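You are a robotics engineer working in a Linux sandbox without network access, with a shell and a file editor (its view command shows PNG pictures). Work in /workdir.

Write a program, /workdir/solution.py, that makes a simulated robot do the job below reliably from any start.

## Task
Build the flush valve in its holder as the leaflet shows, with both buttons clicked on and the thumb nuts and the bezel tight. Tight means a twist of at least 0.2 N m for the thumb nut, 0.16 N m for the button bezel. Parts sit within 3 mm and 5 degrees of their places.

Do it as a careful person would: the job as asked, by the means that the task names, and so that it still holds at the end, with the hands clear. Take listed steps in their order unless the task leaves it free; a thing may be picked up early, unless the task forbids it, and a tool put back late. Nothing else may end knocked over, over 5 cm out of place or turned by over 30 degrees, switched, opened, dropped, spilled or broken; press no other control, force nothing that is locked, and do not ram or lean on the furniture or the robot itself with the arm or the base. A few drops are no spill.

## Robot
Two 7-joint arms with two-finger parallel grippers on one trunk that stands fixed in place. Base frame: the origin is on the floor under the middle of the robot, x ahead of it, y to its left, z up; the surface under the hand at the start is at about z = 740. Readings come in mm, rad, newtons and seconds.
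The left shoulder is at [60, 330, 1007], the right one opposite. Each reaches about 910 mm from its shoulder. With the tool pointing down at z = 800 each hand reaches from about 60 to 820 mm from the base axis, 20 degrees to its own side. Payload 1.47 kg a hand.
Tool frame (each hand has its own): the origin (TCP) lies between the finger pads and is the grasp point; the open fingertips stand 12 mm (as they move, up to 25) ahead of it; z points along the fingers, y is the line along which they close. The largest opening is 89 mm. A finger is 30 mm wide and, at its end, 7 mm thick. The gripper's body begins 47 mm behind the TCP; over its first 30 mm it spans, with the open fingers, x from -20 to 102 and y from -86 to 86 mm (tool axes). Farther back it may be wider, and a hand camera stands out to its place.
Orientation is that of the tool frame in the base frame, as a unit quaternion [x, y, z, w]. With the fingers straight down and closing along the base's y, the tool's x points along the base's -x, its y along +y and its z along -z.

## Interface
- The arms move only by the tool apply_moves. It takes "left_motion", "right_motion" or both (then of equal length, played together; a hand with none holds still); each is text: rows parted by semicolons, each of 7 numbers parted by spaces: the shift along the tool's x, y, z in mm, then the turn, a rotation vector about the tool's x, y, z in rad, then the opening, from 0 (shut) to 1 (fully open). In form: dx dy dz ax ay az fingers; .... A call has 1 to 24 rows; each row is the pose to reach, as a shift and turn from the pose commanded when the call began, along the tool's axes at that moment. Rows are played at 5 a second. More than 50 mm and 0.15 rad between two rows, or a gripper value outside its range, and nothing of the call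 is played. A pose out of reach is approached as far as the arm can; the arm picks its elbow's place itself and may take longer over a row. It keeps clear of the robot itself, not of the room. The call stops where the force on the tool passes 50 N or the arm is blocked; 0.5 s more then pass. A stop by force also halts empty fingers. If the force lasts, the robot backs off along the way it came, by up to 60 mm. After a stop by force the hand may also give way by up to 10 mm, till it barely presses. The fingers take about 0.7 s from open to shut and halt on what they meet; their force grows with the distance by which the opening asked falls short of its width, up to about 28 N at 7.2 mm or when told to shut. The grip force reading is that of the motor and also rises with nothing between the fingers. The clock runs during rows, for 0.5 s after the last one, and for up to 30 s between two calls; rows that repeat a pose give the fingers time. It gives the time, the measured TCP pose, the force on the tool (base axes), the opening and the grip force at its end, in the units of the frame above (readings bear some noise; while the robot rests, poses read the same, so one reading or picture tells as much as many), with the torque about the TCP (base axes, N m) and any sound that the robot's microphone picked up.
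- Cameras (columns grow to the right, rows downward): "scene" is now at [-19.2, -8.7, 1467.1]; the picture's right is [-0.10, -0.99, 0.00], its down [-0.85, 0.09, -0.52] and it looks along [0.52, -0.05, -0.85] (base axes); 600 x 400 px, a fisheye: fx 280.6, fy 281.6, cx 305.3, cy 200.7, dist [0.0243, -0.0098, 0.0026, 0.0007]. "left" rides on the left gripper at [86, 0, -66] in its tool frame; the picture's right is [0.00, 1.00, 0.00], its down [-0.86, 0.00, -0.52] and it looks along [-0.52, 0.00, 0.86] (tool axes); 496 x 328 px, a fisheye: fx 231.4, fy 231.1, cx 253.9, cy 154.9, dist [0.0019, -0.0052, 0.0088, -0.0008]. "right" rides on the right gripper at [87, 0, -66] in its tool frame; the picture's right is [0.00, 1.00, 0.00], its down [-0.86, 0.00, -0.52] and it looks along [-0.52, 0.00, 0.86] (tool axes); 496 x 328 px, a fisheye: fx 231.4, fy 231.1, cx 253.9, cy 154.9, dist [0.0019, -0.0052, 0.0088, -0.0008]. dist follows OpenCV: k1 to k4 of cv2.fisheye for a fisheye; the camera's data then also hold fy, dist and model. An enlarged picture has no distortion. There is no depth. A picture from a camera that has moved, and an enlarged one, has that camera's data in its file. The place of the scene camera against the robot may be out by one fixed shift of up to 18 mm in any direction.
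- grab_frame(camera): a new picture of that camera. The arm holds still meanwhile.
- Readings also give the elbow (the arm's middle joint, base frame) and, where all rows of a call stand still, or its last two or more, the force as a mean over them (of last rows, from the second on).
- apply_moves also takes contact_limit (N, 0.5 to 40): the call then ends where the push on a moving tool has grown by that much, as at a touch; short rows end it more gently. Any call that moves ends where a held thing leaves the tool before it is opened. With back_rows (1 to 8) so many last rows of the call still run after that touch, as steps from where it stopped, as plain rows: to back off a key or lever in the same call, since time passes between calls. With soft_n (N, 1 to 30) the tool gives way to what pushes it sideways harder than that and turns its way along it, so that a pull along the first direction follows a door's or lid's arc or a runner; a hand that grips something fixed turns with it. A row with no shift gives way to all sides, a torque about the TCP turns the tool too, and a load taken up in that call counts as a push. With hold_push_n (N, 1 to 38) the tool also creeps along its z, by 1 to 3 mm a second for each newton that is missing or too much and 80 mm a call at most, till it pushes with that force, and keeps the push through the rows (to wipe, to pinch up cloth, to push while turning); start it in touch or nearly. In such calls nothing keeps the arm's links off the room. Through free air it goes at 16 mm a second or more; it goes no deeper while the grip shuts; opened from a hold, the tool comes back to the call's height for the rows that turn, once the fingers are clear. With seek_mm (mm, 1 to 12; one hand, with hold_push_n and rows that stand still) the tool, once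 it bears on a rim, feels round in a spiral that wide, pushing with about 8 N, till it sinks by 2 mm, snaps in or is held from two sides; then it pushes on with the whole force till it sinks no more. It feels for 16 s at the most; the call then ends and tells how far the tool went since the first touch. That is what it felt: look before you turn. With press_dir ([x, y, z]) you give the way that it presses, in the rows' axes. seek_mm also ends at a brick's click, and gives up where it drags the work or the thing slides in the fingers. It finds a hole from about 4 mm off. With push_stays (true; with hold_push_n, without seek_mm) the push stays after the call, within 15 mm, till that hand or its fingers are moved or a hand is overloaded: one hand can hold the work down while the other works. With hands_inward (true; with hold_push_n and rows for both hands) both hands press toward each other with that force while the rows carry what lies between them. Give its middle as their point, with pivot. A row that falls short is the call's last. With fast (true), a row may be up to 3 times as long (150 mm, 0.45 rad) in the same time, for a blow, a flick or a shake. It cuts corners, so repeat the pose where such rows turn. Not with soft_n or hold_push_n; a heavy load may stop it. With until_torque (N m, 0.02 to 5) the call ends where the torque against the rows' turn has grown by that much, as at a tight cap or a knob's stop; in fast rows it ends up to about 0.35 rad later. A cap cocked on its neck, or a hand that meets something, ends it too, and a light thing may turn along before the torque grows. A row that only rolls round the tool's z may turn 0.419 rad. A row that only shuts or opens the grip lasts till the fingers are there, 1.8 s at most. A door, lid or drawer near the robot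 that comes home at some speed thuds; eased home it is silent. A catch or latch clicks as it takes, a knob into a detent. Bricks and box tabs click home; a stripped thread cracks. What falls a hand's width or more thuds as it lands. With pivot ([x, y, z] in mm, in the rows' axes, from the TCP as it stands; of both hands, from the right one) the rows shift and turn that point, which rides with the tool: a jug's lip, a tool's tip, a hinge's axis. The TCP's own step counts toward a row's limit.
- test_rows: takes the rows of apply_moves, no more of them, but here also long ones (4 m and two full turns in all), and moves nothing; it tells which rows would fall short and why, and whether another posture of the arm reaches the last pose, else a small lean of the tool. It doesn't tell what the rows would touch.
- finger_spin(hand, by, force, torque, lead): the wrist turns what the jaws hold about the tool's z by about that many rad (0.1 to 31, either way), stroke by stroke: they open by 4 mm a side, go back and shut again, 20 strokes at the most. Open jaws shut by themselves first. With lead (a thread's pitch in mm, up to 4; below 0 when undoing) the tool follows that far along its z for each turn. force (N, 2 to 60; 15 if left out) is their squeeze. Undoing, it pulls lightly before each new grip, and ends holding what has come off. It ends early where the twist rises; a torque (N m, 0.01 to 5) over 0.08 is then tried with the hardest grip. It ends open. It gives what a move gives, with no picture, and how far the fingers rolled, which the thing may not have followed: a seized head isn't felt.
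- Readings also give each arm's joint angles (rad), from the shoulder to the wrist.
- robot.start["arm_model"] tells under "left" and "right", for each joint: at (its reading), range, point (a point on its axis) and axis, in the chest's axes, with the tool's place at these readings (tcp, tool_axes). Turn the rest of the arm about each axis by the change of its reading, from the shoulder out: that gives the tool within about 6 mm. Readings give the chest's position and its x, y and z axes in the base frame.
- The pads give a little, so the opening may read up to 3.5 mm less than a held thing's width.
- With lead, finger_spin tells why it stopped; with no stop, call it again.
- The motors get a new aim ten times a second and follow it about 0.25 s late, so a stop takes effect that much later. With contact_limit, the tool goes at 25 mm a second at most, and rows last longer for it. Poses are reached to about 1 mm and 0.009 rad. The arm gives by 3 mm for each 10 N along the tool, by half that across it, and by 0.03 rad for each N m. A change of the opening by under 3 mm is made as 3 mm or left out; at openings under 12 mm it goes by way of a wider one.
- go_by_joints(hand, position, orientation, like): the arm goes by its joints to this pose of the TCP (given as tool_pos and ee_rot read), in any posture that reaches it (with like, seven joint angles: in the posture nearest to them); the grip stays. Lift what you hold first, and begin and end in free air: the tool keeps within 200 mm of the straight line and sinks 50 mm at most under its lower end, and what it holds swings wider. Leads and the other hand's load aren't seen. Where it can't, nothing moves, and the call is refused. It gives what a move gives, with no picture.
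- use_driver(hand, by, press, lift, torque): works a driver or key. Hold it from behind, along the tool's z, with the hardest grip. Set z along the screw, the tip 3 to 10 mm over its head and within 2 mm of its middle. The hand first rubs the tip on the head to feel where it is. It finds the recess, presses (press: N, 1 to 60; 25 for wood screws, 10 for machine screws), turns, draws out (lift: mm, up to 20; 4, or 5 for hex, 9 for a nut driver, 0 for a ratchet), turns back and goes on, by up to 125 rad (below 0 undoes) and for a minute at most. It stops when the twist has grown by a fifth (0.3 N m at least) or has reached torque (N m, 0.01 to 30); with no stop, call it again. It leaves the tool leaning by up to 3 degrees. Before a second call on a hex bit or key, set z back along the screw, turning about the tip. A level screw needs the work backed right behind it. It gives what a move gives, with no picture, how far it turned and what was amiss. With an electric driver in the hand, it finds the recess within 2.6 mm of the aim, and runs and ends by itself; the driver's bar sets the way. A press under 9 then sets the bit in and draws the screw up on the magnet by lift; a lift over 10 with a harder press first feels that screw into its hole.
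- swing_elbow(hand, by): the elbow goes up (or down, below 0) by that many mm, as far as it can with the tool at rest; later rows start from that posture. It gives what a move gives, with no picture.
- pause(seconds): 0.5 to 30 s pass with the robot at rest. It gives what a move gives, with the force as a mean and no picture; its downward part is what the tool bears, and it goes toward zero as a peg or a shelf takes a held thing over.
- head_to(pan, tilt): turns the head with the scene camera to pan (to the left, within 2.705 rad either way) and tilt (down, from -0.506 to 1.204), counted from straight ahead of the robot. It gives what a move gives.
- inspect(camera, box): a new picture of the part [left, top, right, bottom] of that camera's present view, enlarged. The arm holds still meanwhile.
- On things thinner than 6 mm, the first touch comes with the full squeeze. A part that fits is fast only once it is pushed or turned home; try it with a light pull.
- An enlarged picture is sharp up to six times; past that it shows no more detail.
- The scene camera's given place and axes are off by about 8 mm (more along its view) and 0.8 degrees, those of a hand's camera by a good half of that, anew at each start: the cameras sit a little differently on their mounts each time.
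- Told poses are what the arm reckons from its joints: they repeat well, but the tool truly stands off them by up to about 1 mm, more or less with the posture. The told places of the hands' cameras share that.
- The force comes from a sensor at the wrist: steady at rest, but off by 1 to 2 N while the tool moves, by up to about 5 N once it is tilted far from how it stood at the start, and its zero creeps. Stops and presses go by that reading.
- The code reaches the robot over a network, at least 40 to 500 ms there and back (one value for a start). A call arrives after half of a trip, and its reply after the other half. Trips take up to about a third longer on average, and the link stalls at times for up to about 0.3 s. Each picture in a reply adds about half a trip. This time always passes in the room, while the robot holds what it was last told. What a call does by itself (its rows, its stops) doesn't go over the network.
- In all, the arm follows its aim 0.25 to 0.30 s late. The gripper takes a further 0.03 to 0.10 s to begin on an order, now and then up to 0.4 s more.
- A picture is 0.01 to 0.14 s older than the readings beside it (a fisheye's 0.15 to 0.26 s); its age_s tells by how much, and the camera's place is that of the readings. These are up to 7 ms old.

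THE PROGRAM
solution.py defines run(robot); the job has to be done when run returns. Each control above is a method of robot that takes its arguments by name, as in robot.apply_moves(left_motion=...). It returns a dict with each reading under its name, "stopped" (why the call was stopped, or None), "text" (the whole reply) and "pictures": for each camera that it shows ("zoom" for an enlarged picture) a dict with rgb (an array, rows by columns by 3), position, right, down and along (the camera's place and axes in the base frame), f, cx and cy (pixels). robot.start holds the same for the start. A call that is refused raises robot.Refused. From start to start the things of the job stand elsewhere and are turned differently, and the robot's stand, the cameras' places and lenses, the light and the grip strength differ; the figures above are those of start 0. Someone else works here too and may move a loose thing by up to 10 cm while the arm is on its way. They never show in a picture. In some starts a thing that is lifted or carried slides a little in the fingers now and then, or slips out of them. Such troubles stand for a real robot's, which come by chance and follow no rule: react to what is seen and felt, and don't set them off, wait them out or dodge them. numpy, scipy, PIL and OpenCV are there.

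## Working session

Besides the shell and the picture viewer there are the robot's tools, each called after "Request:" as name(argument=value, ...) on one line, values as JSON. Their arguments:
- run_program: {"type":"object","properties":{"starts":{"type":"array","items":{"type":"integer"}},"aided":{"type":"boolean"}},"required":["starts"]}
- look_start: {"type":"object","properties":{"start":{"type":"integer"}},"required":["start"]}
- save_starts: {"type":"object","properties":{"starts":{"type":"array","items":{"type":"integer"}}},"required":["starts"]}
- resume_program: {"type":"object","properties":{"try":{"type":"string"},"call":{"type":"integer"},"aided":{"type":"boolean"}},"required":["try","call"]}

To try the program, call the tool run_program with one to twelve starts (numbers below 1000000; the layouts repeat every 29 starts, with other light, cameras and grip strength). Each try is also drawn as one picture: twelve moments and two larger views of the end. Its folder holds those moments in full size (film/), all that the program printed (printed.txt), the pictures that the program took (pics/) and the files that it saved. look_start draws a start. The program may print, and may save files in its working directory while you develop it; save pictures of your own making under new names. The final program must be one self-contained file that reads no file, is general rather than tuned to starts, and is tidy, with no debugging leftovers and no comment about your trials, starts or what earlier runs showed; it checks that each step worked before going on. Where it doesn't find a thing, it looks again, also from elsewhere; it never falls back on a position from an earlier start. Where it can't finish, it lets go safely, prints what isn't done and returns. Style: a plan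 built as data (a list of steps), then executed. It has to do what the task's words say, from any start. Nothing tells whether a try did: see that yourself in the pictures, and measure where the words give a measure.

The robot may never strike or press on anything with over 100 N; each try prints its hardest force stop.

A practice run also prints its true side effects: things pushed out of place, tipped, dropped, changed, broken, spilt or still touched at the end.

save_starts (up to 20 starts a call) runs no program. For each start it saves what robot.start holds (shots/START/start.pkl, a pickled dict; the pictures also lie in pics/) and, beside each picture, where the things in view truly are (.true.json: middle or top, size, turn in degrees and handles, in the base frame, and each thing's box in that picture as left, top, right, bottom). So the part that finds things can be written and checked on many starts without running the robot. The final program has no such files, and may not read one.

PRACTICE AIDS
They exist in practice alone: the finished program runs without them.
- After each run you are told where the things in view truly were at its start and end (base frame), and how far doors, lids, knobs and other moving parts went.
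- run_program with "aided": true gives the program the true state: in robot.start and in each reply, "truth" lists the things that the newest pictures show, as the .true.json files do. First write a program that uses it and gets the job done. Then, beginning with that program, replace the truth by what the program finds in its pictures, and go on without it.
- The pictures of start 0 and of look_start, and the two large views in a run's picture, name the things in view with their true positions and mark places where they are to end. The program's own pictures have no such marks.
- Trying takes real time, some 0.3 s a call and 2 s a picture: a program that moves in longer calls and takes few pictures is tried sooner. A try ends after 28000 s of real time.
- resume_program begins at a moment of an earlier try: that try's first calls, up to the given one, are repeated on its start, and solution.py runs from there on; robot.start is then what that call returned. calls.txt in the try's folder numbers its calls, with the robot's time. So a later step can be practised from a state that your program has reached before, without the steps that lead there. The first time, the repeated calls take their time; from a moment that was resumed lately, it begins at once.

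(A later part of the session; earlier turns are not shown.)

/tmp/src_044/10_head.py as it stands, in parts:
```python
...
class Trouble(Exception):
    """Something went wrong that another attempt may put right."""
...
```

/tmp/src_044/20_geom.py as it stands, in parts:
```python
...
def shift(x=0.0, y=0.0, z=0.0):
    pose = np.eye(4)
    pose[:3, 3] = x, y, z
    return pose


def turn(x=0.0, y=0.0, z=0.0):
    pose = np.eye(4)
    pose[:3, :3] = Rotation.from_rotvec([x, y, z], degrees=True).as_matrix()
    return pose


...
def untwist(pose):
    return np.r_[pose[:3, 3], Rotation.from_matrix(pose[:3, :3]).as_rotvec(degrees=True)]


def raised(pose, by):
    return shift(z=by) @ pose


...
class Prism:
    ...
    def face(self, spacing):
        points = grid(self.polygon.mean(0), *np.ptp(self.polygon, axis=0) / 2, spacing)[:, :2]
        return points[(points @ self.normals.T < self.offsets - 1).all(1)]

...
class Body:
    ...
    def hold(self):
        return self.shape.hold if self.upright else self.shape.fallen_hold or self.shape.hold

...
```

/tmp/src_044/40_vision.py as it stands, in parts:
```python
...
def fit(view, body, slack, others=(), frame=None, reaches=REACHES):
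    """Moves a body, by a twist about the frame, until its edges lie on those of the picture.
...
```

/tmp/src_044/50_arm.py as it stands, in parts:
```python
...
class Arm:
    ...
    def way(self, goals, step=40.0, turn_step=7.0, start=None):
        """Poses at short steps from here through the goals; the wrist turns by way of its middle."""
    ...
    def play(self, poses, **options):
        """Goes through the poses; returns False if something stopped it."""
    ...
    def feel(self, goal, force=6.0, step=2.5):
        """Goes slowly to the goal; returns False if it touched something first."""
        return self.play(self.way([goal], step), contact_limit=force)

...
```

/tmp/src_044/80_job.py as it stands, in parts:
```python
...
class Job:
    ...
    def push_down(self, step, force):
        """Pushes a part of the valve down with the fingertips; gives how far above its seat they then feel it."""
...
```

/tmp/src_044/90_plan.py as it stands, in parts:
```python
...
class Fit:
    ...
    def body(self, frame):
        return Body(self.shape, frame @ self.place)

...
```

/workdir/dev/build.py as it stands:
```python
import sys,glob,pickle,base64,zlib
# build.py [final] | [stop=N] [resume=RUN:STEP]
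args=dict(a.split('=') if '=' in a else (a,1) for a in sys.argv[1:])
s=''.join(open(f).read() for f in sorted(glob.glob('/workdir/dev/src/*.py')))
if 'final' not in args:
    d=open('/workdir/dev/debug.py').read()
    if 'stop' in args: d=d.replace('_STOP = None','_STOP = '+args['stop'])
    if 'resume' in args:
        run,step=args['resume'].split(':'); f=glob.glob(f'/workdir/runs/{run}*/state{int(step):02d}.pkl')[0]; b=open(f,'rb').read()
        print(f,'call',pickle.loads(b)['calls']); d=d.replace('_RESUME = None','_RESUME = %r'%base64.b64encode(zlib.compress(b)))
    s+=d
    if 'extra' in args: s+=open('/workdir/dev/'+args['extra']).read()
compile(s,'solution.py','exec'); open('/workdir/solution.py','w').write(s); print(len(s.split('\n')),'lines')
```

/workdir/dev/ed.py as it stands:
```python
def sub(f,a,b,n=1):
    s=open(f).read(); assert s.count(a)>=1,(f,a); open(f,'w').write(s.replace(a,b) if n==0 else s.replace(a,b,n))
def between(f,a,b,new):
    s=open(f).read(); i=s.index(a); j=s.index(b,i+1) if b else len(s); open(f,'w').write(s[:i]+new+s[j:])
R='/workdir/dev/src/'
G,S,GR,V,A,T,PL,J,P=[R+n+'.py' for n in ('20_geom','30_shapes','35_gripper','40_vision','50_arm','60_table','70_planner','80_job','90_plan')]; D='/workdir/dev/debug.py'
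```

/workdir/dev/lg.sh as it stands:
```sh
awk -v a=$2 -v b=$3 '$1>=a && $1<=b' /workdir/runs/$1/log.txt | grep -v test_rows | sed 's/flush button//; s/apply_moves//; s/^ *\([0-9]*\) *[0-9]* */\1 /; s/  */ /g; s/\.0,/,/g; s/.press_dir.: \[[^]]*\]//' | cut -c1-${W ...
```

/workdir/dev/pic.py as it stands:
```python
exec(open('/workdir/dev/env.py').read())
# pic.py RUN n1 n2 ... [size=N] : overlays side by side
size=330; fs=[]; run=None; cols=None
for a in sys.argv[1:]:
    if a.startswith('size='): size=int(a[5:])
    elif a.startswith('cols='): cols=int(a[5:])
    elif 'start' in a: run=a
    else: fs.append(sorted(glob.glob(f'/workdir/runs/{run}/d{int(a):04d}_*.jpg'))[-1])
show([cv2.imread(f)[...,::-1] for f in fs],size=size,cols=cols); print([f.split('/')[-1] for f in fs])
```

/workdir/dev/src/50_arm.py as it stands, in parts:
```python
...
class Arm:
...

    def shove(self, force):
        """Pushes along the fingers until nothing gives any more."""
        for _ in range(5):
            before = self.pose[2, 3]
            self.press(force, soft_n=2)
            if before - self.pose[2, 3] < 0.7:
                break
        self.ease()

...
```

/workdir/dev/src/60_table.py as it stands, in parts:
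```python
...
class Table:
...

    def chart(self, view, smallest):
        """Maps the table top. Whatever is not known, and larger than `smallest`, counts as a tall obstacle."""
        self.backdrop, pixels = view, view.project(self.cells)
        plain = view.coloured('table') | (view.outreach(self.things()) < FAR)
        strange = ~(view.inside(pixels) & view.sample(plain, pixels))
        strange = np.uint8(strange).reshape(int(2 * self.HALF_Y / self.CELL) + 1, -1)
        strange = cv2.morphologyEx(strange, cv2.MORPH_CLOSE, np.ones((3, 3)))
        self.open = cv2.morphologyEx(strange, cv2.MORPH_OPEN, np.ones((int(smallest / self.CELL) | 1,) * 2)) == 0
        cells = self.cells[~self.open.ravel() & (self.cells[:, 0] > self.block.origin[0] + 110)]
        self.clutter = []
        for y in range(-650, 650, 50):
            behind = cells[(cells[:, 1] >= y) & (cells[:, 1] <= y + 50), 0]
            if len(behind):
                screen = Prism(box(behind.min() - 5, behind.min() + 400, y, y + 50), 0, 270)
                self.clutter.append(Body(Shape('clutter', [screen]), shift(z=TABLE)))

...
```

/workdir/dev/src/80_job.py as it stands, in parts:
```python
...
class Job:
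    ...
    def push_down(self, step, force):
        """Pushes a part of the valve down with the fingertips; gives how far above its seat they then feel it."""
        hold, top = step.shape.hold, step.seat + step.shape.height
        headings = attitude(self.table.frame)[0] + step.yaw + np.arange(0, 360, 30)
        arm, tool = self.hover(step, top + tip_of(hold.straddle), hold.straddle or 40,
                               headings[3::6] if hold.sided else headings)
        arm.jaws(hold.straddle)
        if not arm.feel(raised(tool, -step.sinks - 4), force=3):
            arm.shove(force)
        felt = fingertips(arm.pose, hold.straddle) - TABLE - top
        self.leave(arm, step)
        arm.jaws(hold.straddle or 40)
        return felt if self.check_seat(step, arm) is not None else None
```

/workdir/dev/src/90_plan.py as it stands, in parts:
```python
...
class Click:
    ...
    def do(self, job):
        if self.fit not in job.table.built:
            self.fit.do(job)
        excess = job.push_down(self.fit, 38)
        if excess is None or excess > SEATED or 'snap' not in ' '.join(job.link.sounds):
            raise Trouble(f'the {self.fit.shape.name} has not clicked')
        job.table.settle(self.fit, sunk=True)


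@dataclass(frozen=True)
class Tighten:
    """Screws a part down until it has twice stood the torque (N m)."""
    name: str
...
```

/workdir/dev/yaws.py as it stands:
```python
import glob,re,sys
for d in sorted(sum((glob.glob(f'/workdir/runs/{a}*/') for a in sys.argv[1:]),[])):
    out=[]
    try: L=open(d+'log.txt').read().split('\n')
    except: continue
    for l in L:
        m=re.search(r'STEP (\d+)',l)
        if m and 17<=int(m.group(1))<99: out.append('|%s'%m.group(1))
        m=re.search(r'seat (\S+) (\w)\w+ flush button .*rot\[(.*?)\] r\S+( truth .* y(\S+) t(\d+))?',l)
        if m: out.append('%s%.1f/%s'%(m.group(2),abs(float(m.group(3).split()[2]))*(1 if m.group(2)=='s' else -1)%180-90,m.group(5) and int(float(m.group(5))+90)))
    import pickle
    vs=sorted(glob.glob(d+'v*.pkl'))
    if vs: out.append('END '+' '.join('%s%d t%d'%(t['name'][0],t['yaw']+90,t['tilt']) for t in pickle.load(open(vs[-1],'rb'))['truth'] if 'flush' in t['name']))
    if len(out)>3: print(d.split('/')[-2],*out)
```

```bash
cd /workdir && python dev/yaws.py 040 041 042 043 044; bash dev/lg.sh 044_start5 560 640; cat dev/debug.py
```

```text
040_start0 |17 l-0.8/-1 |18 l-1.1/-1 l-1.9/-1 |19 s0.4/0 |20 s0.0/0 s0.4/0 |21 |22 END s1 t0 l0 t0
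040_start10 |17 l3.6/3 |18 l2.7/3 l3.0/2 |19 s1.2/2 |20 s1.0/2 s1.8/2 |21 |22 END s3 t0 l3 t0
040_start12 |17 l-2.7/-3 |18 l-2.7/-3 l-4.4/-3 |19 s-7.3/-8 |20 s-7.9/-8 s-7.5/-7 |21 |22 END s-3 t0 l-3 t0
040_start13 |17 l-0.1/-1 |18 l-0.2/-1 l-1.3/-1 |19 s-5.3/-5 |20 s-4.8/-5 s-3.8/-4 |21 |22 END s-3 t0 l0 t0
040_start14 |17 l3.0/2 |18 l2.7/2 l1.6/2 |19 s3.6/5 |20 s4.2/5 s4.6/5 |21 |22 END s6 t0 l3 t0
040_start16 |17 l-1.4/-2 |18 l-0.8/-2 l-1.7/-2 |19 s-1.1/-1 |20 s-0.1/-1 s-1.4/-1 |21 |22 END s0 t0 l-1 t0
040_start2 |17 l2.1/2 |18 l2.7/2 l1.5/2 |19 s3.2/4 |20 s3.2/4 s3.1/4 |21 |22 END s5 t0 l3 t0
040_start6 |17 l3.6/4 |18 l4.3/4 l2.6/4 |19 s2.6/4 |20 s2.8/4 s3.3/4 |21 |22 END s5 t0 l4 t0
040_start7 |17 l-1.1/-3 |18 l-1.4/-3 l-1.0/-2 |19 s-5.8/-6 |20 s-5.2/-6 s-5.2/-6 |21 |22 END s-5 t0 l-2 t0
041_start4 |17 l-3.0/-4 |18 l-2.6/-4 l-3.8/-4 |19 s-3.0/-3 |20 s-3.0/-3 s-3.2/-3 |21 END s-3 t0 l-4 t0
043_start12 |17 |19 s-1.2/0 |20 s-1.1/0 s-1.3/0 |21 END s0 t0 l-88 t90
043_start15 |17 l-0.1/44 l-3.8/-5 |18 l-4.4/-5 l-3.9/-4 |19 s-1.7/-2 |20 s-1.5/-2 s-1.8/-2 |21 END s-1 t0 l-4 t0
043_start4 |17 l0.4/167 l0.2/-1 |18 l0.2/-1 l-1.2/-1 |19 s3.1/4 |20 s4.1/4 s4.1/3 |21 END s3 t0 l-1 t0
044_start1 |17 l0.3/0 |18 l0.1/0 l-0.3/0 |19 s-3.0/-3 |20 s-3.0/-3 s-3.1/-3 |21 |22 END s-2 t0 l1 t0
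044_start11 |17 l0.7/0 |18 l0.8/0 l0.4/1 |19 s-1.6/-1 |20 s-1.0/-1 s-0.6/0 |21 |22 END s0 t0 l1 t0
044_start17 |17 l-0.3/-1 |18 l-0.4/-1 l-1.0/0 |19 s-2.4/-1 |20 s-2.1/-1 s-1.6/-1 |21 |22 END s0 t0 l1 t0
044_start19 |17 l1.5/1 |18 l1.3/1 l-0.1/1 |19 s4.3/4 s4.4/4 s5.6/5 |20 s5.2/5 s4.7/5 |21 |22 END s5 t0 l1 t0
044_start3 |17 l-0.6/-1 |18 l-0.5/-1 l-2.1/-2 |19 s-0.5/-1 |20 s-0.6/-1 s0.3/0 |21 |22 END s0 t0 l-1 t0
044_start4 |17 l-3.5/-5 |18 l-3.7/-5 l-4.5/-5 |19 s-6.2/-6 |20 s-6.3/-6 s-5.7/-6 |21 |22 END s-5 t0 l-4 t0
044_start5 |17 l7.8/8 |18 l8.1/8 l8.1/8 |19 END s90 t90 l8 t0
044_start8 |17 l1.2/1 |18 l1.8/1 l1.4/1 |19 s-1.2/-2 |20 s-1.8/-2 s-1.7/-2 |21 |22 END s-1 t0 l2 t0
044_start9 |17 l1.2/1 |18 l1.5/1 l0.7/1 |19 s-0.9/0 |20 s-1.8/0 s-1.2/0 |21 |22 END s1 t0 l2 t0
560 choose left [ 452.9 -235.5 776.9] h9 t0.0 w23/37 -> [594.1 90.2 953.4] h0 t-0.0 cost 4.0 FINAL 0.1s
563 refresh large [ 453.6 -237.1 740. ] rot[ 0. 0. -81.1] r0.83 truth [454, -235, 752.0] y-82.0 t0 z740.0
565 spot large [ 453.3 -237.2 740. ] rot[ 0. -0. -81.] r0.91
566 choose left [ 453. -234.9 776.9] h9 t0.0 w23/37 -> [594.1 90.2 953.4] h0 t-0.0 cost 4.0 FINAL 0.2s
566 TAKE L0
570 spot large [ 453.2 -237.6 740. ] rot[ 0. -0. -81.4] r0.97
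574 spot large [ 453.2 -237.7 740. ] rot[ 0. -0. -80.8] r0.96
582 held large [594.3 88.4 961.6] rot[ 1.7 -1.1 -89. ] r0.96 d [ 0.2 0.2 -0.3 0.6 1.6 -0.4] truth [595, 91, 973.0] y-90.0 t0 z961.0
582 sight valve bridge [-1. 0.3 0.3] yaw 0.5 sup 0.90
586 held large [593. 88.5 930.8] rot[ -0.1 0.3 -89.8] r0.96 d [ 0.4 -0.1 -0.2 0.1 0. 0.3] truth [594, 91, 942.0] y-90.0 t2 z930.0
586 sight valve bridge [-0.8 0.4 0.4] yaw 0.5 sup 0.90
589 slide True err [-0.3 -0.1 -0.6] bottom [593.5 88.2 916.2] F [0, 0.6, 0.5]
593 seat 0.0 large [593.1 87.9 908. ] rot[ 0.3 -0.1 -82.2] r0.96 truth [594, 90, 920.0] y-82.0 t0 z908.0
593 PRINT done: put the large button on its rod
594 STEP 18 click the button on real 1621
599 seat 0.2 large [593.7 88. 908.2] rot[ 0.3 -0.2 -81.9] r0.98 truth [594, 90, 920.0] y-82.0 t0 z908.0
603 {'contact_limit': 3} | [593.2, 88.4, 956.7] F [-0.1, 0.7, 0.6] w 0.0 stopped in row 8 (left hand): TOUCH's li []
604 {'hold_push_n': 38, 'soft_n': 2} | [594, 88, 955.2] F [-0.6, 1.7, 38.3] w 0.0 ['heard: snap']
605 {'hold_push_n': 38, 'soft_n': 2} | [594, 88.2, 955.2] F [0.5, 1.1, 38.9] w 0.0 []
610 seat -1.3 large [593.1 88.3 906.7] rot[ 0.2 -0.4 -81.9] r0.95 truth [593, 91, 919.0] y-82.0 t0 z907.0
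610 PRINT felt: -0.8
610 PRINT done: click the button on
611 STEP 19 put the small button on its rod real 1676
612 choose right [ 510.4 -265.9 774.6] h-70 t0.0 w24/38 -> [434.1 113. 775.6] h150 t0.0 cost 2.5 STOP 4.1s
616 refresh small [ 521. -261.5 749. ] rot[ 116.2 20.8 -116.2] r0.98 truth [511, -266, 749.0] y20.0 t90 z740.0
618 spot small [ 520.9 -261.3 749. ] rot[ 116.2 20.9 -116.2] r1.00
619 choose right [ 509.7 -265.5 774.6] h-70 t0.0 w24/38 -> [434.1 113. 775.6] h150 t0.0 cost 2.5 STOP 4.1s
619 TAKE R0>
623 spot small [ 521.1 -260.6 749. ] rot[ 116.1 21. -116.1] r1.00
627 spot small [ 520.8 -260.6 749. ] rot[ 116.1 21.1 -116.1] r0.99
635 held small [428.7 101.3 818.6] rot[-45.6 81.4 49.3] r0.98 d [-0.2 0.1 1. -0.6 2.4 -0.8] truth [433, 113, 819.0] y119.0 t90 z810.0

# ======================= development only =======================
import time as _time, pickle as _pickle, base64 as _b64, traceback as _tb, zlib as _zlib
np.set_printoptions(precision=1, suppress=True, linewidth=200)
_D = dict(job=None, calls=0, t0=_time.time(), truth=[], pic=0, view=None, step='')
def log(*a):
    t = _D['job'].link.readings['time_s'] if _D['job'] else 0
    with open('log.txt', 'a') as f: f.write('%4d %5.0f %s\n' % (_D['calls'], t, ' '.join(str(x) for x in a)))
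_print = print
def print(*a):
    log('PRINT', *[str(x)[:200] for x in a])
    if str(a[0]).startswith('stopped'): _print(*a)
def _pz(P): return '%s h%.0f t%.1f' % (P[:3, 3], heading_of(P), tilt_of(P))
def _true(b):
    c = [t for t in _D['truth'] if t['name'] == b.shape.name]
    if not c: return ''
    t = min(c, key=lambda t: norm(np.array(t['centre']) - b.ball[0]))
    return 'truth %s y%s t%s z%s' % (t['centre'], t['yaw'], t['tilt'], t['foot_top_z'][0])
def _bd(b): return '%s %s rot%s r%.2f' % (b.shape.name, b.origin, untwist(b.pose)[3:], b.rating)
def _save(view, bodies, tag, others=()):
    im = view.rgb.copy()
    for b in bodies:
        for u, v in np.int32(np.rint(view.project(b.edges(view.eye, [*view.screens, *[o for o in others if o is not b]])[0]))):
            if 0 <= u < im.shape[1] and 0 <= v < im.shape[0]: im[v, u] = (255, 0, 255); im[v, min(u + 1, im.shape[1] - 1)] = (255, 0, 255)
    cv2.imwrite('d%04d_%s.jpg' % (_D['calls'], tag.replace(' ', '_')), im[..., ::-1], [1, 88])
def _wrap(cls, name):
    def deco(f):
        old = getattr(cls, name); setattr(cls, name, lambda self, *a, **k: f(old, self, *a, **k))
    return deco
@_wrap(Link, 'call')
def _(old, s, c, **k):
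    _D['calls'] += 1
    if _time.time() - _D['t0'] > _D.get('cap', 4200): raise RuntimeError('dev time cap')
    try: r = old(s, c, **k)
    except Trouble as e: log('   REFUSED', c, e); raise
    if r.get('truth'): _D['truth'] = r['truth']
    side = k.get('hand') or ('left' if 'left_motion' in k else 'right')
    opts = {a: b for a, b in k.items() if 'motion' not in a}
    odd = [l for l in r['text'].split('\n') if l.startswith(('heard', 'fingers rolled', 'strokes', 'seek', 'felt', 'since')) or 'reach' in l and 'every row' not in l or 'short' in l]
    if c in ('apply_moves', 'finger_spin', 'test_rows') and (r['stopped'] or odd or k.get('hold_push_n', 0) > 1):
        log('   ', c, opts, '|', r.get(side + '_tool_pos'), 'F', r.get(side + '_contact_force'), 'w', r.get(side + '_grip_width'), (r['stopped'] or '').replace('the force on the tool changed by as much as was asked; the commanded pose now lies on the row', 'TOUCH')[:40 if 'contact_limit' in k else 200], [o[:150] for o in odd])
    return r
@_wrap(Arm, 'play')
def _(old, s, poses, **k):
    try: return old(s, poses, **k)
    finally:
        R = s.link.readings
        with open('moves.txt', 'a') as f: f.write('%4d %s n%d aim %s got %s F%s w%.1f/%.1f %s\n' % (_D['calls'], s.side[0], len(poses), _pz(poses[-1]), _pz(s.pose), R[s.side + '_contact_force'], s.opening, s.asked, str(k or '') + str(s.joints)))
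@_wrap(Arm, 'view')
def _(old, s, *a):
    v = old(s, *a); _D['view'] = v
    with open('v%04d.pkl' % _D['calls'], 'wb') as f:
        _pickle.dump(dict(png=cv2.imencode('.png', v.rgb)[1], told=v.told, camera=v.camera, f=v.focal, c=v.centre, tool=s.pose, w=s.opening, state=_state(), truth=_D['truth']), f)
    return v
@_wrap(Job, 'find_holder')
def _(old, s, v):
    old(s, v); log('holder', s.table.frame[:3, 3], attitude(s.table.frame), [untwist(a.camera_error) for a in s.arms], untwist(s.head_error))
@_wrap(Job, 'survey')
def _(old, s, v, *a, **k):
    old(s, v, *a, **k); _save(v, s.table.things(), 'survey', s.table.things())
    log('survey', [(b.shape.name, int(b.origin[0]), int(b.origin[1]), round(b.rating, 2)) for b in s.table.loose if b.rating < 0.6], 'missing', [x.name for x in s.table.needed if s.table.missing(x)])
@_wrap(Job, 'search')
def _(old, s, shape, *a): log('SEARCH', shape.name); return old(s, shape, *a)
@_wrap(Job, 'choose')
def _(old, s, part, *a, **k):
    t = _time.time(); m = _D['move'] = old(s, part, *a, **k)
    if m is None: log('PRINT no move', part.shape.name); return m
    log('  choose', m.grip.arm.side, _pz(m.grip.tool), 'w%.0f/%.0f' % (m.grip.width, m.grip.opening), '->', _pz(m.release), 'cost %.1f' % m.cost, 'STOP' if m.stop else 'FINAL', '%.1fs' % (_time.time() - t)); return m
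@_wrap(Job, 'take')
def _(old, s, part, m): g = m.grip; log('TAKE', '%s%.0f%s' % (g.arm.side[0].upper(), tilt_of(g.tool), '>' if m.stop else '')); return old(s, part, m)
@_wrap(Job, 'drag')
def _(old, s, part): r = old(s, part); log('PRINT drag', r, _true(part)); return r
@_wrap(Table, 'clues')
def _(old, s, v, shape):
    r = old(s, v, shape); _save(v, s.things(), 'survey', s.things()); log('survey clues', [p[:2] for p in r]); return r
@_wrap(Table, 'examine')
def _(old, s, vs, shape, place):
    n = len(s.loose); old(s, vs, shape, place); r = s.loose[n:]; _save(vs[0], r, 'examine', s.things())
    log('PRINT examine', *(['%s t%.0f r%.2f' % (b.middle, attitude(b.pose)[1], b.rating) for b in r] or ['none', place])); r and log('  ', _true(r[0]))
@_wrap(Table, 'refresh')
def _(old, s, v, wanted=None):
    _D['quiet'] = True; r = old(s, v, wanted); _D['quiet'] = False
    _save(v, s.things(), 'refresh', s.things()); log('  refresh', _bd(r) + ' ' + _true(r) if r else None); return r
@_wrap(Table, 'spot')
def _(old, s, v, b, *a, **k):
    r = old(s, v, b, *a, **k)
    if not _D.get('quiet'): _save(v, [r or b], 'spot'); log('  spot', _bd(r) if r else None)
    return r
_weigh_up = Job.weigh_up
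def _w(arm, v):
    before = arm.held; ok = _weigh_up(arm, v); r = arm.held; r.rating = v.support(r); _save(v, [r], 'held')
    d = np.r_[arm.pose[:3, :3].T @ (r.middle - before.middle), arm.pose[:3, :3].T @ untwist(r.pose @ inv(before.pose))[3:]]
    log('  held', _bd(r), 'd', d, _true(r)); return ok
Job.weigh_up = staticmethod(_w)
@_wrap(Job, 'sight')
def _(old, s, v, host, point, held):
    r = old(s, v, host, point, held); b = Body(host.shape, r @ host.place); o = [*s.table.things(s.table.built[host]), held]
    _save(v, [b, held], 'sight', o); log('  sight', host.shape.name, carry(r, carry(inv(s.table.frame), point)) - point, 'yaw %.1f sup %.2f' % (attitude(r)[0], v.support(b, o))); return r
@_wrap(Job, 'check_seat')
def _(old, s, step, arm=None):
    r = old(s, step, arm); b = s.table.built.get(step) or step.body(s.table.frame); _save(_D['view'], [b], 'seat', s.table.things())
    log('  seat', None if r is None else round(r, 1), _bd(b), _true(b)); return r
@_wrap(Job, 'push_down')
def _(old, s, *a):
    r = old(s, *a); log('PRINT felt:', None if r is None else round(r, 1)); return r
@_wrap(Fit, 'slide_on')
def _(old, s, arm, goal, *a, **k):
    e = arm.held.origin - goal[:3, 3]; r = old(s, arm, goal, *a, **k)
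    log('  slide', r, 'err', e, 'bottom', arm.held.origin, 'F', arm.link.readings[arm.side + '_contact_force']); return r
_SHAPES = {v.name: v for v in list(globals().values()) if isinstance(v, Shape) and v is not HOLDER}
def _state():
    j = _D['job']; t = j.table; plan = [FOOTING] + make_plan(); P = lambda b: (b.shape.name, b.pose, b.rating)
    return dict(block=t.block and t.block.pose, built=[(plan.index(k), b.pose) for k, b in t.built.items()], loose=[P(b) for b in t.loose],
                clutter=[c.shape.prisms[0].polygon for c in t.clutter], open=None if t.open is None else (np.packbits(t.open), t.open.shape), needed={k.name: v for k, v in t.needed.items()},
                head=j.head_error, model={a.side: a.model for a in j.arms}, index=_D.get('index'),
                arms=[dict(mount=a.mount, camera_error=a.camera_error, asked=a.asked, gripped=a.gripped, load=a.load and P(a.load), lens=dict(a.lens, rgb=a.lens['rgb'].shape)) for a in j.arms])
def _table(S):
    t = Table(Counter({_SHAPES[k]: v for k, v in S['needed'].items()})); plan = [FOOTING] + make_plan()
    def B(n, p, r=0): b = Body(_SHAPES[n], p); b.rating = r; return b
    t.block = Body(BLOCK, S['block']); t.built = {plan[i]: Body(plan[i].shape, p) for i, p in S['built']}; t.loose = [B(*x) for x in S['loose']]
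    t.clutter = [Body(Shape('clutter', [Prism(p, 0, 270)]), shift(z=TABLE)) for p in S['clutter']]
    t.open = np.unpackbits(S['open'][0])[:np.prod(S['open'][1])].reshape(S['open'][1]) > 0
    return t
_RESUME = None
_STOP = None
_carry_out, _run, _make_plan, _Job = carry_out, run, make_plan, Job.__init__
def _init(self, robot, needed):
    if _RESUME:
        S = _pickle.loads(_zlib.decompress(_b64.b64decode(_RESUME))); _D['skip'] = S['index']; _D['calls'] = S['calls']
        robot.start['arm_model'] = S['model']; robot.start['pictures'] = {k: dict(a['lens'], rgb=np.zeros(a['lens']['rgb'])) for k, a in zip(('left', 'right'), S['arms'])}
    _Job(self, robot, needed); _D['job'] = self
    if _RESUME:
        self.table = _table(S); self.head_error = S['head']; self.table.backdrop = type('B', (), dict(tints=0))
        for a, d in zip(self.arms, S['arms']): a.mount, a.camera_error, a.asked = d['mount'], d['camera_error'], d['asked']
Job.__init__ = _init
def carry_out(job, step):
    _D['index'] = _D.get('index', -1) + 1
    if _D['index'] < _D.get('skip', 0): return
    if isinstance(step, StandBack): log('STEP 99', step.name); return _carry_out(job, step)
    if _STOP is not None and _D['index'] == _STOP: raise GiveUp('(dev stop)')
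    job.link.call('pause', seconds=0.5)
    log('STEP', _D['index'], step.name, 'real %.0f' % (_time.time() - _D['t0']))
    _pickle.dump(dict(_state(), calls=_D['calls']), open('state%02d.pkl' % _D['index'], 'wb'))
    return _carry_out(job, step)
def run(robot):
    try: _run(robot)
    except Exception: log(_tb.format_exc()); _print(_tb.format_exc()[-500:])
    log('END real %.0f' % (_time.time() - _D['t0']))
```

```bash
cd /workdir && cat dev/src/20_geom.py
```

```text
# ---------------------------------------------------------------- geometry

def shift(x=0.0, y=0.0, z=0.0):
    pose = np.eye(4)
    pose[:3, 3] = x, y, z
    return pose


def turn(x=0.0, y=0.0, z=0.0):
    pose = np.eye(4)
    pose[:3, :3] = Rotation.from_rotvec([x, y, z], degrees=True).as_matrix()
    return pose


def twist(vector):
    return shift(*vector[:3]) @ turn(*vector[3:])


def untwist(pose):
    return np.r_[pose[:3, 3], Rotation.from_matrix(pose[:3, :3]).as_rotvec(degrees=True)]


def raised(pose, by):
    return shift(z=by) @ pose


def wrap(angle):
    return (angle + 180) % 360 - 180


def attitude(pose):
    """Yaw and tilt of a pose whose y axis is level."""
    return np.degrees([np.arctan2(-pose[0, 1], pose[1, 1]), np.arctan2(-pose[2, 0], pose[2, 2])])


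def carry(pose, points):
    return np.asarray(points, float) @ pose[:3, :3].T + pose[:3, 3]


def unit(vectors):
    return vectors / np.maximum(norm(vectors, axis=-1, keepdims=True), 1e-9)


def apart(a, b):
    """The level distance between two poses."""
    return norm(a[:2, 3] - b[:2, 3])


def grid(centre, half_x, half_y, step, z=TABLE):
    x, y = np.meshgrid(np.arange(-half_x, half_x + 0.1, step), np.arange(-half_y, half_y + 0.1, step))
    return np.c_[x.ravel() + centre[0], y.ravel() + centre[1], np.full(x.size, z)]


def peaks(points, values, count, spacing, least=-np.inf):
    """Up to `count` points with the highest values, no two of them close together."""
    chosen = []
    while len(chosen) < count and values.max(initial=least) > least:
        chosen.append(points[values.argmax()])
        far = norm(points - chosen[-1], axis=1) > spacing
        points, values = points[far], values[far]
    return chosen


def levels(flat, heights):
    """The same level points at each of the heights."""
    return np.vstack([np.c_[flat, np.full(len(flat), z)] for z in heights])


def arc(radius, x, y, start, end, count):
    angles = np.radians(np.linspace(start, end, count))
    return np.c_[x + radius * np.cos(angles), y + radius * np.sin(angles)]


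def disc(radius, x=0.0, y=0.0):
    count = 48 if radius > 8 else 24
    return arc(radius, x, y, 0, 360 - 360 / count, count)


def box(x0, x1, y0, y1):
    x0, x1, y0, y1 = min(x0, x1), max(x0, x1), min(y0, y1), max(y0, y1)
    return np.array([[x0, y0], [x1, y0], [x1, y1], [x0, y1]], float)


def slab(half_x, half_y, corner):
    x, y = half_x - corner, half_y - corner
    quarters = ((x, y, 0), (-x, y, 90), (-x, -y, 180), (x, -y, 270))
    return np.vstack([arc(corner, cx, cy, start, start + 90, 7) for cx, cy, start in quarters])


def rim(polygon, z, spacing=4.0, most=64):
    """Evenly spaced points on a level polygon, and the direction of its outline at each."""
    sides = np.roll(polygon, -1, 0) - polygon
    lengths = norm(sides, axis=1)
    ends = np.cumsum(lengths)
    count = int(np.clip(ends[-1] / spacing, 12, most))
    along = (np.arange(count) + 0.37) * ends[-1] / count
    side = np.searchsorted(ends, along)
    points = polygon[side] + sides[side] * (1 - (ends[side] - along) / lengths[side])[:, None]
    return np.c_[points, np.full(count, z)], np.c_[unit(sides[side]), np.zeros(count)]


def walls(polygon):
    """Outward normals and offsets of the sides of an anticlockwise convex polygon."""
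    normals = unit(np.roll(polygon, -1, 0) - polygon)[:, ::-1] * [1, -1]
    return normals, (normals * polygon).sum(1)


class Prism:
    """A convex polygon drawn out between two heights."""

    def __init__(self, polygon, low, high):
        self.polygon, self.low, self.high = polygon, low, high
        self.normals, self.offsets = walls(polygon)
        self.corners = levels(polygon, (low, high))

    @cached_property
    def rims(self):
        return [rim(self.polygon, self.low), rim(self.polygon, self.high)]

    def face(self, spacing):
        points = grid(self.polygon.mean(0), *np.ptp(self.polygon, axis=0) / 2, spacing)[:, :2]
        return points[(points @ self.normals.T < self.offsets - 1).all(1)]

    def skin(self, spacing):
        """Points spread over the prism's surface."""
        heights = np.linspace(self.low, self.high, int((self.high - self.low) / spacing) + 2)
        outline = rim(self.polygon, 0, spacing, 200)[0][:, :2]
        if len(self.polygon) == 4:
            outline = np.vstack([outline, self.polygon])
        return np.vstack([levels(outline, heights), levels(self.face(spacing), (self.low, self.high))])

    @cached_property
    def facets(self):
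        """Points well inside the prism's sides and ends, and the outward normals there."""
        outline, directions = rim(self.polygon, 0)
        face = self.face(4)
        return (np.vstack([levels(outline[:, :2], np.linspace(self.low + 3, self.high - 3, 5)),
                           levels(face, (self.low, self.high))]),
                np.vstack([np.tile(np.cross(directions, [0, 0, 1]), (5, 1)), levels(0 * face, (-1, 1))]))

    def edges(self, eye):
        """Both rims, and the upright lines that are sharp or that bound the prism as seen from the eye."""
        facing = self.normals @ eye[:2] > self.offsets
        sharp = (self.normals * np.roll(self.normals, 1, 0)).sum(1) < 0.7
        count = int(np.clip((self.high - self.low) / 4, 1, 16))
        heights = self.low + (np.arange(count) + 0.5) * (self.high - self.low) / count
        upright = np.tile([0.0, 0.0, 1.0], (count, 1))
        return self.rims + [(np.c_[np.tile(corner, (count, 1)), heights], upright)
                            for corner in self.polygon[sharp | (facing != np.roll(facing, 1))]]

    def hides(self, points, eye, grown):
        """Whether the way from each point to the eye passes through the prism."""
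        ways = eye - points
        room = np.c_[self.offsets - points[:, :2] @ self.normals.T,
                     self.high - points[:, 2], points[:, 2] - self.low] + grown
        rate = np.c_[ways[:, :2] @ self.normals.T, ways[:, 2], -ways[:, 2]]
        rate[np.abs(rate) < 1e-9] = 1e-9
        crossing = room / rate
        enters = np.where(rate < 0, crossing, 0).max(1)
        leaves = np.where(rate > 0, crossing, 1).min(1)
        return enters < leaves


@dataclass(frozen=True)
class Hold:
    """How the fingers handle a part; heights count from its underside."""
    width: float
    low: float             # how far down they reach to grip it
    straddle: float = 0.0  # their opening for pushing it down
    floor: float = 0.0     # the top of a flange beneath them
    x: float = 0.0         # where its grip lies along its own x axis
    short: float = 0.0     # how far short of that the hand stays
    sided: bool = False    # whether it can only be gripped along its axes
    gives: float = 0.0     # by how much it squashes between them


@dataclass(eq=False)
class Shape:
    """Prisms, and further outlines that show on them (marks).

    `rests` gives, for each tilt in which the thing can rest, points that then show its colour.
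    `period` is the turn after which it looks the same again, or zero if it is round.
    Once it has fallen over, it is held by `fallen_hold`; let go at one of the `leans`, it rights itself.
    `telltale` outlines and coloured `patches` show which way round it is.
    """
    name: str
    prisms: list
    marks: list = field(default_factory=list)
    colour: str = ''
    rests: dict = field(default_factory=dict)
    period: float = 0.0
    hold: Hold = None
    fallen_hold: Hold = None
    leans: tuple = (0,)
    telltale: 'Shape' = None
    patches: dict = field(default_factory=dict)

    @cached_property
    def corners(self):
        return np.vstack([prism.corners for prism in self.prisms])

    @cached_property
    def skin(self):
        return np.vstack([prism.skin(7) for prism in self.prisms])

    @cached_property
    def height(self):
        return self.corners[:, 2].max()

    @cached_property
    def size(self):
        return np.ptp(self.corners, axis=0).max()

    @property
    def reversible(self):
        """Whether both its ends are alike."""
        return max(self.rests) == 90

    def rest_near(self, tilt):
        return min(self.rests, key=lambda rest: abs(wrap(rest - tilt)))

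    def centred(self, yaw, tilt):
        return turn(z=yaw) @ turn(y=tilt) @ shift(z=-self.height / 2)

    def resting(self, yaw, tilt):
        """The pose in which it rests on the plane z = 0, its middle over the origin."""
        pose = self.centred(yaw, tilt)
        return raised(pose, -carry(pose, self.corners)[:, 2].min())

    def tipped(self, lean):
        """The pose in which it leans on the edge of its underside."""
        edge = shift(np.sign(lean) * self.prisms[0].polygon[:, 0].max())
        return edge @ turn(y=lean) @ inv(edge)


class Body:
    """A shape at a pose."""

    def __init__(self, shape, pose):
        self.shape, self.pose, self.rating = shape, pose, 0.0

    @property
    def origin(self):
        return self.pose[:3, 3]

    @cached_property
    def corners(self):
        return carry(self.pose, self.shape.corners)

    @cached_property
    def skin(self):
        return carry(self.pose, self.shape.skin)

    @property
    def middle(self):
        return carry(self.pose, [0, 0, self.shape.height / 2])

    @property
    def upright(self):
        return self.pose[2, 2] > 0.7

    @property
    def hold(self):
        return self.shape.hold if self.upright else self.shape.fallen_hold or self.shape.hold

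    @property
    def spots(self):
        """Points that show its colour."""
        return carry(self.pose, self.shape.rests[self.shape.rest_near(attitude(self.pose)[1])])

    @cached_property
    def bounds(self):
        return self.corners.min(0), self.corners.max(0)

    @cached_property
    def ball(self):
        centre = sum(self.bounds) / 2
        return centre, norm(self.corners - centre, axis=1).max()

    def moved(self, pose):
        return Body(self.shape, pose)

    def reversed(self):
        return self.moved(self.pose @ shift(z=self.shape.height) @ turn(x=180))

    def edges(self, eye, others=()):
        """The points of the body's edges that the eye sees, and the edges' directions there."""
        own_eye = carry(inv(self.pose), eye)
        lines = self.shape.marks + [line for prism in self.shape.prisms for line in prism.edges(own_eye)]
        points = carry(self.pose, np.vstack([line[0] for line in lines]))
        directions = np.vstack([line[1] for line in lines]) @ self.pose[:3, :3].T
        seen = ~self.hides(points + 1.2 * unit(eye - points), eye, -0.15)
        for other in others:
            seen[seen] = ~other.hides(points[seen], eye, -0.15)
        return points[seen], directions[seen]

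    def hides(self, points, eye, grown=0.0):
        hidden = np.zeros(len(points), bool)
        centre, radius = self.ball
        near = norm(np.cross(unit(points - eye), centre - eye), axis=1) < radius + 1
        if near.any():
            back = inv(self.pose)
            own_points, own_eye = carry(back, points[near]), carry(back, eye)
            hidden[near] = np.any([prism.hides(own_points, own_eye, grown) for prism in self.shape.prisms], 0)
        return hidden

    @cached_property
    def footprints(self):
        """For each prism, the walls of its outline from above, and its top."""
        result = []
        for prism in self.shape.prisms:
            corners = carry(self.pose, prism.corners)
            hull = cv2.convexHull(np.float32(corners[:, :2].round(2)))[:, 0].astype(float)
            result.append((*walls(hull), corners[:, 2].max()))
        return result

    def clearance(self, points, enough=30.0):
        """The least distance from the points to the body or the space beneath it."""
        low, high = self.bounds[0] - enough, self.bounds[1] + enough
        points = points[(points[:, :2] > low[:2]).all(1) & (points < high).all(1)]
        for normals, offsets, top in self.footprints if len(points) else ():
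            beside = (points[:, :2] @ normals.T - offsets).max(1)
            enough = min(enough, np.maximum(beside, points[:, 2] - top).min())
        return enough


def clearance(points, bodies, enough=30.0):
    """The least distance from the points to any of the bodies, up to `enough`."""
    points = points[points[:, 2] < max((body.bounds[1][2] for body in bodies), default=0) + enough]
    if not len(points):
        return enough
    low, high = points.min(0) - enough, points.max(0) + enough
    for body in bodies:
        if (body.bounds[1] > low).all() and (body.bounds[0][:2] < high[:2]).all():
            enough = body.clearance(points, enough)
    return enough
```

```bash
cd /workdir && cat > /tmp/e1.py <<'EOF'
exec(open('/workdir/dev/ed.py').read())
sub(T,'''    def chart(self''','''    def skew(self, step):
        """How far a part of the valve is turned from the way it should face."""
        return untwist(inv(step.body(self.frame).pose) @ self.built[step].pose)[5]

    def chart(self''')
sub(J,'''        if not arm.feel(raised(tool, -step.sinks - 4), force=3):
            arm.shove(force)
''','''        if not arm.feel(raised(tool, -step.sinks - 4), force=3):
            if hold.sided:
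                arm.swivel(self.table.built[step].origin, -self.table.skew(step))
            arm.shove(force)
''')
sub(J,'''"""Pushes a part of the valve down with the fingertips; gives how far above its seat they then feel it."""''',
'''"""Pushes a part of the valve square and down with the fingertips; gives how far above its seat they feel it."""''')
sub(A,'''    def shove(self''','''    def swivel(self, point, angle):
        """Turns what the fingertips rest on about the upright through a point."""
        goal = shift(*point) @ turn(z=angle) @ inv(shift(*point)) @ self.aim
        self.play([self.aim] * 4 + self.way([goal] * 3, turn_step=1.5, start=self.aim), hold_push_n=5)

    def shove(self''')
sub(P,'''            raise Trouble(f'the {self.fit.shape.name} has not clicked')
''','''            raise Trouble(f'the {self.fit.shape.name} has not clicked')
        for _ in range(3):
            if excess is not None and abs(job.table.skew(self.fit)) > 1.8:
                excess = job.push_down(self.fit, 5)
        if excess is None or abs(job.table.skew(self.fit)) > 5:
            raise Trouble(f'the {self.fit.shape.name} does not sit square')
''')
EOF
python /tmp/e1.py && python dev/build.py resume=044_start5:18
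```

```text
/workdir/runs/044_start5/state18.pkl call 594
2425 lines
```

Request:
resume_program(try="044_start5", call=594, aided=true)

```text
start 5: the program ran to its end; ended at 1389 s after 184 calls; force stops 0; side effects: none; picture: runs/045_start5/film.png
truly, at the start (base frame, mm): valve seal middle [531.0, 480.0, 748.0], turned 168.0 degrees; overflow tube middle [494.0, 259.0, 789.0], turned -74.0 degrees; large float middle [413.0, 441.0, 753.0], turned 0.0 degrees; float collar middle [632.0, 472.0, 747.0], turned 88.0 degrees; small float middle [606.0, 348.0, 751.0], turned 124.0 degrees; float collar middle [759.0, 368.0, 747.0], turned 62.0 degrees; column spacer middle [506.0, -106.0, 790.0], turned -65.0 degrees; push rod middle [565.0, -166.0, 763.0], turned -90.0 degrees; column spacer middle [656.0, -251.0, 790.0], turned 121.0 degrees; push rod middle [565.0, -214.0, 763.0], turned -90.0 degrees; valve bridge middle [466.0, 55.0, 755.0], turned -62.0 degrees; thumb nut middle [831.0, -113.0, 747.0], turned -80.0 degrees; thumb nut middle [731.0, 215.0, 747.0], turned -119.0 degrees; small flush button middle [511.0, -266.0, 749.0], turned 20.0 degrees; large flush button middle [454.0, -235.0, 752.0], turned -82.0 degrees; button bezel middle [728.0, 12.0, 756.0], turned -116.0 degrees
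truly, at the end (base frame, mm): valve seal middle [594.0, 100.0, 790.0], turned 122.0 degrees; overflow tube middle [595.0, 100.0, 835.0], turned -87.0 degrees; large float middle [595.0, 101.0, 805.0], turned -41.0 degrees; float collar middle [595.0, 101.0, 862.0], turned 46.0 degrees; small float middle [595.0, 101.0, 844.0], turned 95.0 degrees; float collar middle [596.0, 101.0, 825.0], turned 34.0 degrees; column spacer middle [594.0, 162.0, 826.0], turned -35.0 degrees; push rod middle [595.0, 113.0, 907.0], turned -76.0 degrees; column spacer middle [595.0, 28.0, 826.0], turned 152.0 degrees; push rod middle [595.0, 89.0, 907.0], turned -85.0 degrees; valve bridge middle [595.0, 96.0, 891.0], turned -89.0 degrees; thumb nut middle [596.0, 28.0, 892.0], turned -78.0 degrees; thumb nut middle [594.0, 162.0, 892.0], turned -146.0 degrees; small flush button middle [594.0, 113.0, 919.0], turned -89.0 degrees; large flush button middle [595.0, 91.0, 919.0], turned -89.0 degrees; button bezel middle [594.0, 101.0, 912.0], turned -113.0 degrees
```

```bash
cd /workdir && python dev/yaws.py 045; bash dev/lg.sh 045_start5 594 720 | cut -c1-170
```

```text
045_start5 |18 l7.7/8 l0.4/0 |19 s-0.2/0 |20 s-0.1/0 s0.3/0 |21 |22 END s1 t0 l1 t0
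594 PRINT done: find the holder and the parts
594 PRINT done: make room about the holder
594 PRINT done: push the seal onto its seat
594 PRINT done: put the overflow tube on the seal
594 PRINT done: put the large float on the tube
594 PRINT done: put the first collar on the tube
594 PRINT done: put the small float on the tube
594 PRINT done: put the second collar on the tube
594 PRINT done: put a spacer on its column
594 PRINT done: put a spacer on its column
594 PRINT done: put the bridge on the columns
594 PRINT done: put a thumb nut on its column
594 PRINT done: tighten the thumb nut
594 PRINT done: put a thumb nut on its column
594 PRINT done: tighten the thumb nut
594 PRINT done: put a push rod into the bridge
594 PRINT done: put a push rod into the bridge
594 PRINT done: put the large button on its rod
595 STEP 18 click the button on real 1504
600 seat 0.6 large [594. 88. 908.6] rot[ 0.3 -0.1 -82.3] r0.99 truth [594, 90, 920.0] y-82.0 t0 z908.0
604 {'contact_limit': 3} | [593.9, 88.1, 956.9] F [-0.2, 0.6, 0.5] w 0.0 stopped in row 8 (left hand): TOUCH's li []
605 {'hold_push_n': 5} | [594.1, 88, 956.8] F [-2.1, 1.1, 5.1] w 0.0 []
606 {'hold_push_n': 38, 'soft_n': 2} | [594.6, 87.8, 955.2] F [-0.5, 0.4, 38.0] w 0.0 ['heard: snap']
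607 {'hold_push_n': 38, 'soft_n': 2} | [594.7, 87.9, 955.2] F [-0.6, 0.6, 38.2] w 0.0 []
612 seat 0.0 large [594.2 88.6 908. ] rot[ 0.6 -1.1 -89.6] r0.95 truth [594, 91, 919.0] y-90.0 t0 z907.0
612 PRINT felt: -0.7
612 PRINT done: click the button on
613 STEP 19 put the small button on its rod real 1569
614 choose right [ 510.4 -265.9 774.6] h-70 t0.0 w24/38 -> [434.1 113. 775.6] h150 t0.0 cost 2.5 STOP 4.3s
618 refresh small [ 521. -261.5 749. ] rot[ 116.2 20.9 -116.2] r0.92 truth [511, -266, 749.0] y20.0 t90 z740.0
620 spot small [ 521. -261.4 749. ] rot[ 116.1 21. -116.1] r1.00
621 choose right [ 509.7 -265.6 774.6] h-69 t0.0 w24/38 -> [434.1 113. 775.6] h150 t0.0 cost 2.5 STOP 4.2s
621 TAKE R0>
625 spot small [ 521. -260.8 749. ] rot[ 116.1 21. -116.1] r1.00
629 spot small [ 521.1 -260.5 749. ] rot[ 116.1 21. -116.1] r0.88
637 held small [428.2 102.5 820.5] rot[-47.6 80.4 46.6] r0.98 d [ 0.6 0.4 -0.1 -0.1 -0.6 -0.9] truth [434, 113, 820.0] y126.0 t90 z811.0
645 choose left [443.8 129.7 768. ] h240 t60.0 w41/55 -> [434.1 18.9 772.4] h270 t-30.0 cost 11.3 STOP 3.8s
649 refresh small [428.6 102.2 749. ] rot[-46. 81.2 46. ] r0.62 truth [435, 113, 749.0] y-31.0 t90 z738.0
651 spot small [428.4 101.9 749. ] rot[-46.6 81. 46.6] r0.96
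652 choose left [444.2 129. 768. ] h240 t60.0 w41/55 -> [434.1 18.9 772.4] h270 t-30.0 cost 11.3 STOP 0.4s
652 TAKE L60>
656 spot small [428.8 101.7 749. ] rot[-47.1 80.8 47.1] r0.90
660 spot small [429.1 101.9 749. ] rot[-47.2 80.7 47.2] r0.95
667 held small [433.5 38.4 809.8] rot[-5.3 4.9 91.4] r1.00 d [-0.6 0.6 2.1 -0.3 6.3 -1.1] truth [433, 38, 823.0] y-85.0 t1 z810.0
672 choose left [434.1 38.6 781. ] h-0 t0.0 w17/31 -> [594.1 112.5 958.5] h0 t0.0 cost 3.6 FINAL 0.1s
675 refresh small [431.9 36.7 740. ] rot[-0. 0. 94.5] r0.89 truth [432, 37, 752.0] y-85.0 t0 z740.0
677 spot small [431.7 36.1 740. ] rot[-0. -0. 94.6] r0.93
678 choose left [431.6 36.8 781. ] h5 t0.0 w17/31 -> [594.1 112.5 958.5] h0 t-0.0 cost 3.6 FINAL 0.2s
678 TAKE L0
682 spot small [431.4 36.4 740. ] rot[-0. -0. 94.7] r0.96
686 spot small [431.2 36.2 740. ] rot[-0. -0. 94.5] r0.98
694 held small [595.1 111.6 967. ] rot[-0.8 -0.2 90.2] r0.98 d [ 0.4 -0.2 -0.7 -0.4 0.4 -0.2] truth [595, 112, 978.0] y-90.0 t0 z966.0
694 sight valve bridge [-1.1 0.5 0.3] yaw 0.2 sup 0.94
698 held small [593.6 111.4 936.9] rot[-1.7 0.8 90.2] r0.96 d [ 1. 0.2 -0.6 -1.3 0.6 -0. ] truth [593, 113, 948.0] y-90.0 t1 z935.0
698 sight valve bridge [-1.1 0.6 0.4] yaw 0.2 sup 0.97
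701 slide True err [-0.7 -0.7 -0.3] bottom [592.9 112.2 917.6] F [0, 0, 0.7]
705 seat 0.8 small [593.5 112. 908.8] rot[-0.7 0.1 89.8] r0.99 truth [594, 113, 920.0] y-90.0 t0 z908.0
705 PRINT done: put the small button on its rod
706 STEP 20 click the button on real 1671
711 seat 0.8 small [593.7 112. 908.8] rot[-0.7 0.2 89.9] r0.95 truth [594, 113, 920.0] y-90.0 t0 z908.0
715 {'contact_limit': 3} | [593.5, 112.5, 956.7] F [0, -0.1, 1.1] w 0.0 stopped in row 8 (left hand): TOUCH's li []
716 {'hold_push_n': 5} | [594.2, 111.9, 956.7] F [-1.7, 0.6, 5.4] w 0.0 []
717 {'hold_push_n': 38, 'soft_n': 2} | [593.9, 112.2, 955.3] F [-2.3, 0, 38.8] w 0.0 ['heard: snap']
718 {'hold_push_n': 38, 'soft_n': 2} | [593.8, 112.2, 955.3] F [0.2, -0.6, 37.9] w 0.0 []
```

```bash
cd /workdir && bash dev/lg.sh 044_start18 555 660 | cut -c1-190 | head -50; python dev/pic.py 044_start18 559 561 568 579 581 587 size=420 cols=3
```

```text
556 choose left [ 337.3 -166.5 777.9] h247 t0.0 w24/38 -> [285.4 83. 778.9] h60 t-0.0 cost 2.2 STOP 6.9s
559 refresh large [ 322.6 -163.1 749. ] rot[ 18.9 88.5 -18.9] r0.78 truth [327, -30, 752.0] y59.0 t0 z740.0
561 spot large [ 322.6 -163. 749. ] rot[ 18.8 88.6 -18.8] r0.75
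564 choose right [ 333.6 -167.9 777.9] h66 t0.0 w24/38 -> [285.4 83. 778.9] h60 t0.0 cost 0.3 STOP 5.8s
564 TAKE R0>
568 spot large [ 320.8 -167.2 753.7] rot[114. -24.3 114. ] r0.77
568 PRINT put the large button on its rod: the large does not lie as it seemed to
569 SEARCH large 
573 refresh None
576 choose left [ 332.9 -167.9 766.9] h67 t0.0 w24/38 -> [285.4 83. 767.9] h270 t-0.0 cost 2.7 STOP 2.9s
579 refresh large [ 324.4 -158.8 749. ] rot[ 19.6 88.4 -19.6] r0.70 truth [327, -30, 752.0] y59.0 t0 z740.0
581 spot large [ 323.6 -159.8 749. ] rot[ 18.9 88.5 -18.9] r0.64
582 choose left [ 334.6 -164.7 777.9] h246 t0.0 w24/38 -> [285.4 83. 778.9] h240 t0.0 cost 0.9 STOP 2.9s
582 TAKE L0>
587 spot large [ 326. -154.7 753.7] rot[114.1 -24.1 114.1] r0.77
587 PRINT put the large button on its rod: the large does not lie as it seemed to
588 SEARCH large 
598 refresh None
601 choose left [ 332.9 -168. 766.9] h67 t0.0 w24/38 -> [285.4 83. 767.9] h270 t-0.0 cost 4.7 STOP 2.9s
604 refresh large [ 324.4 -159.2 749. ] rot[ 19.9 88.4 -19.9] r0.71 truth [327, -30, 752.0] y59.0 t0 z740.0
606 spot large [ 324.1 -158.9 749. ] rot[ 19.1 88.5 -19.1] r0.64
607 choose left [ 336.6 -160.3 777.5] h246 t15.0 w24/38 -> [287.4 86.4 778.5] h240 t15.0 cost 2.9 STOP 2.8s
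607 TAKE L15>
612 spot large [ 322.9 -161.4 749. ] rot[ 18.9 88.6 -18.9] r0.56
616 spot large [ 326.3 -154.8 753.7] rot[114.2 -24. 114.2] r0.91
616 PRINT put the large button on its rod: the large does not lie as it seemed to
617 SEARCH large 
627 refresh None
630 choose left [ 332.9 -167.8 766.9] h67 t0.0 w24/38 -> [285.4 83. 767.9] h-90 t-0.0 cost 4.7 STOP 2.8s
633 refresh large [ 324.1 -159.2 749. ] rot[ 18.4 88.6 -18.4] r0.80 truth [327, -30, 752.0] y59.0 t0 z740.0
635 spot large [ 321.6 -165.7 753.7] rot[113.8 -24.6 113.8] r0.89
636 choose left [ 332.5 -170.7 766.9] h66 t0.0 w24/38 -> [285.4 83. 767.9] h270 t-0.0 cost 4.6 STOP 0.6s
636 TAKE L0>
640 spot large [ 320.4 -166.3 753.7] rot[113.8 -24.6 113.8] r0.76
644 spot large [ 320.4 -166.2 753.7] rot[113.6 -24.9 113.6] r0.68
652 held large [298.6 85.4 824.8] rot[-16. -89.6 12.4] r0.95 d [-3.2 -0.6 -0.5 0.2 18. 2. ] truth [327, -30, 752.0] y59.0 t0 z740.0
654 {'contact_limit': 4} | [284.7, 75.6, 768.8] F [0.3, -0.6, 0.2] w 24.0 stopped in row 18 (left hand): TOUCH's l []
['d0559_refresh.jpg', 'd0561_spot.jpg', 'd0568_spot.jpg', 'd0579_refresh.jpg', 'd0581_spot.jpg', 'd0587_spot.jpg']
```

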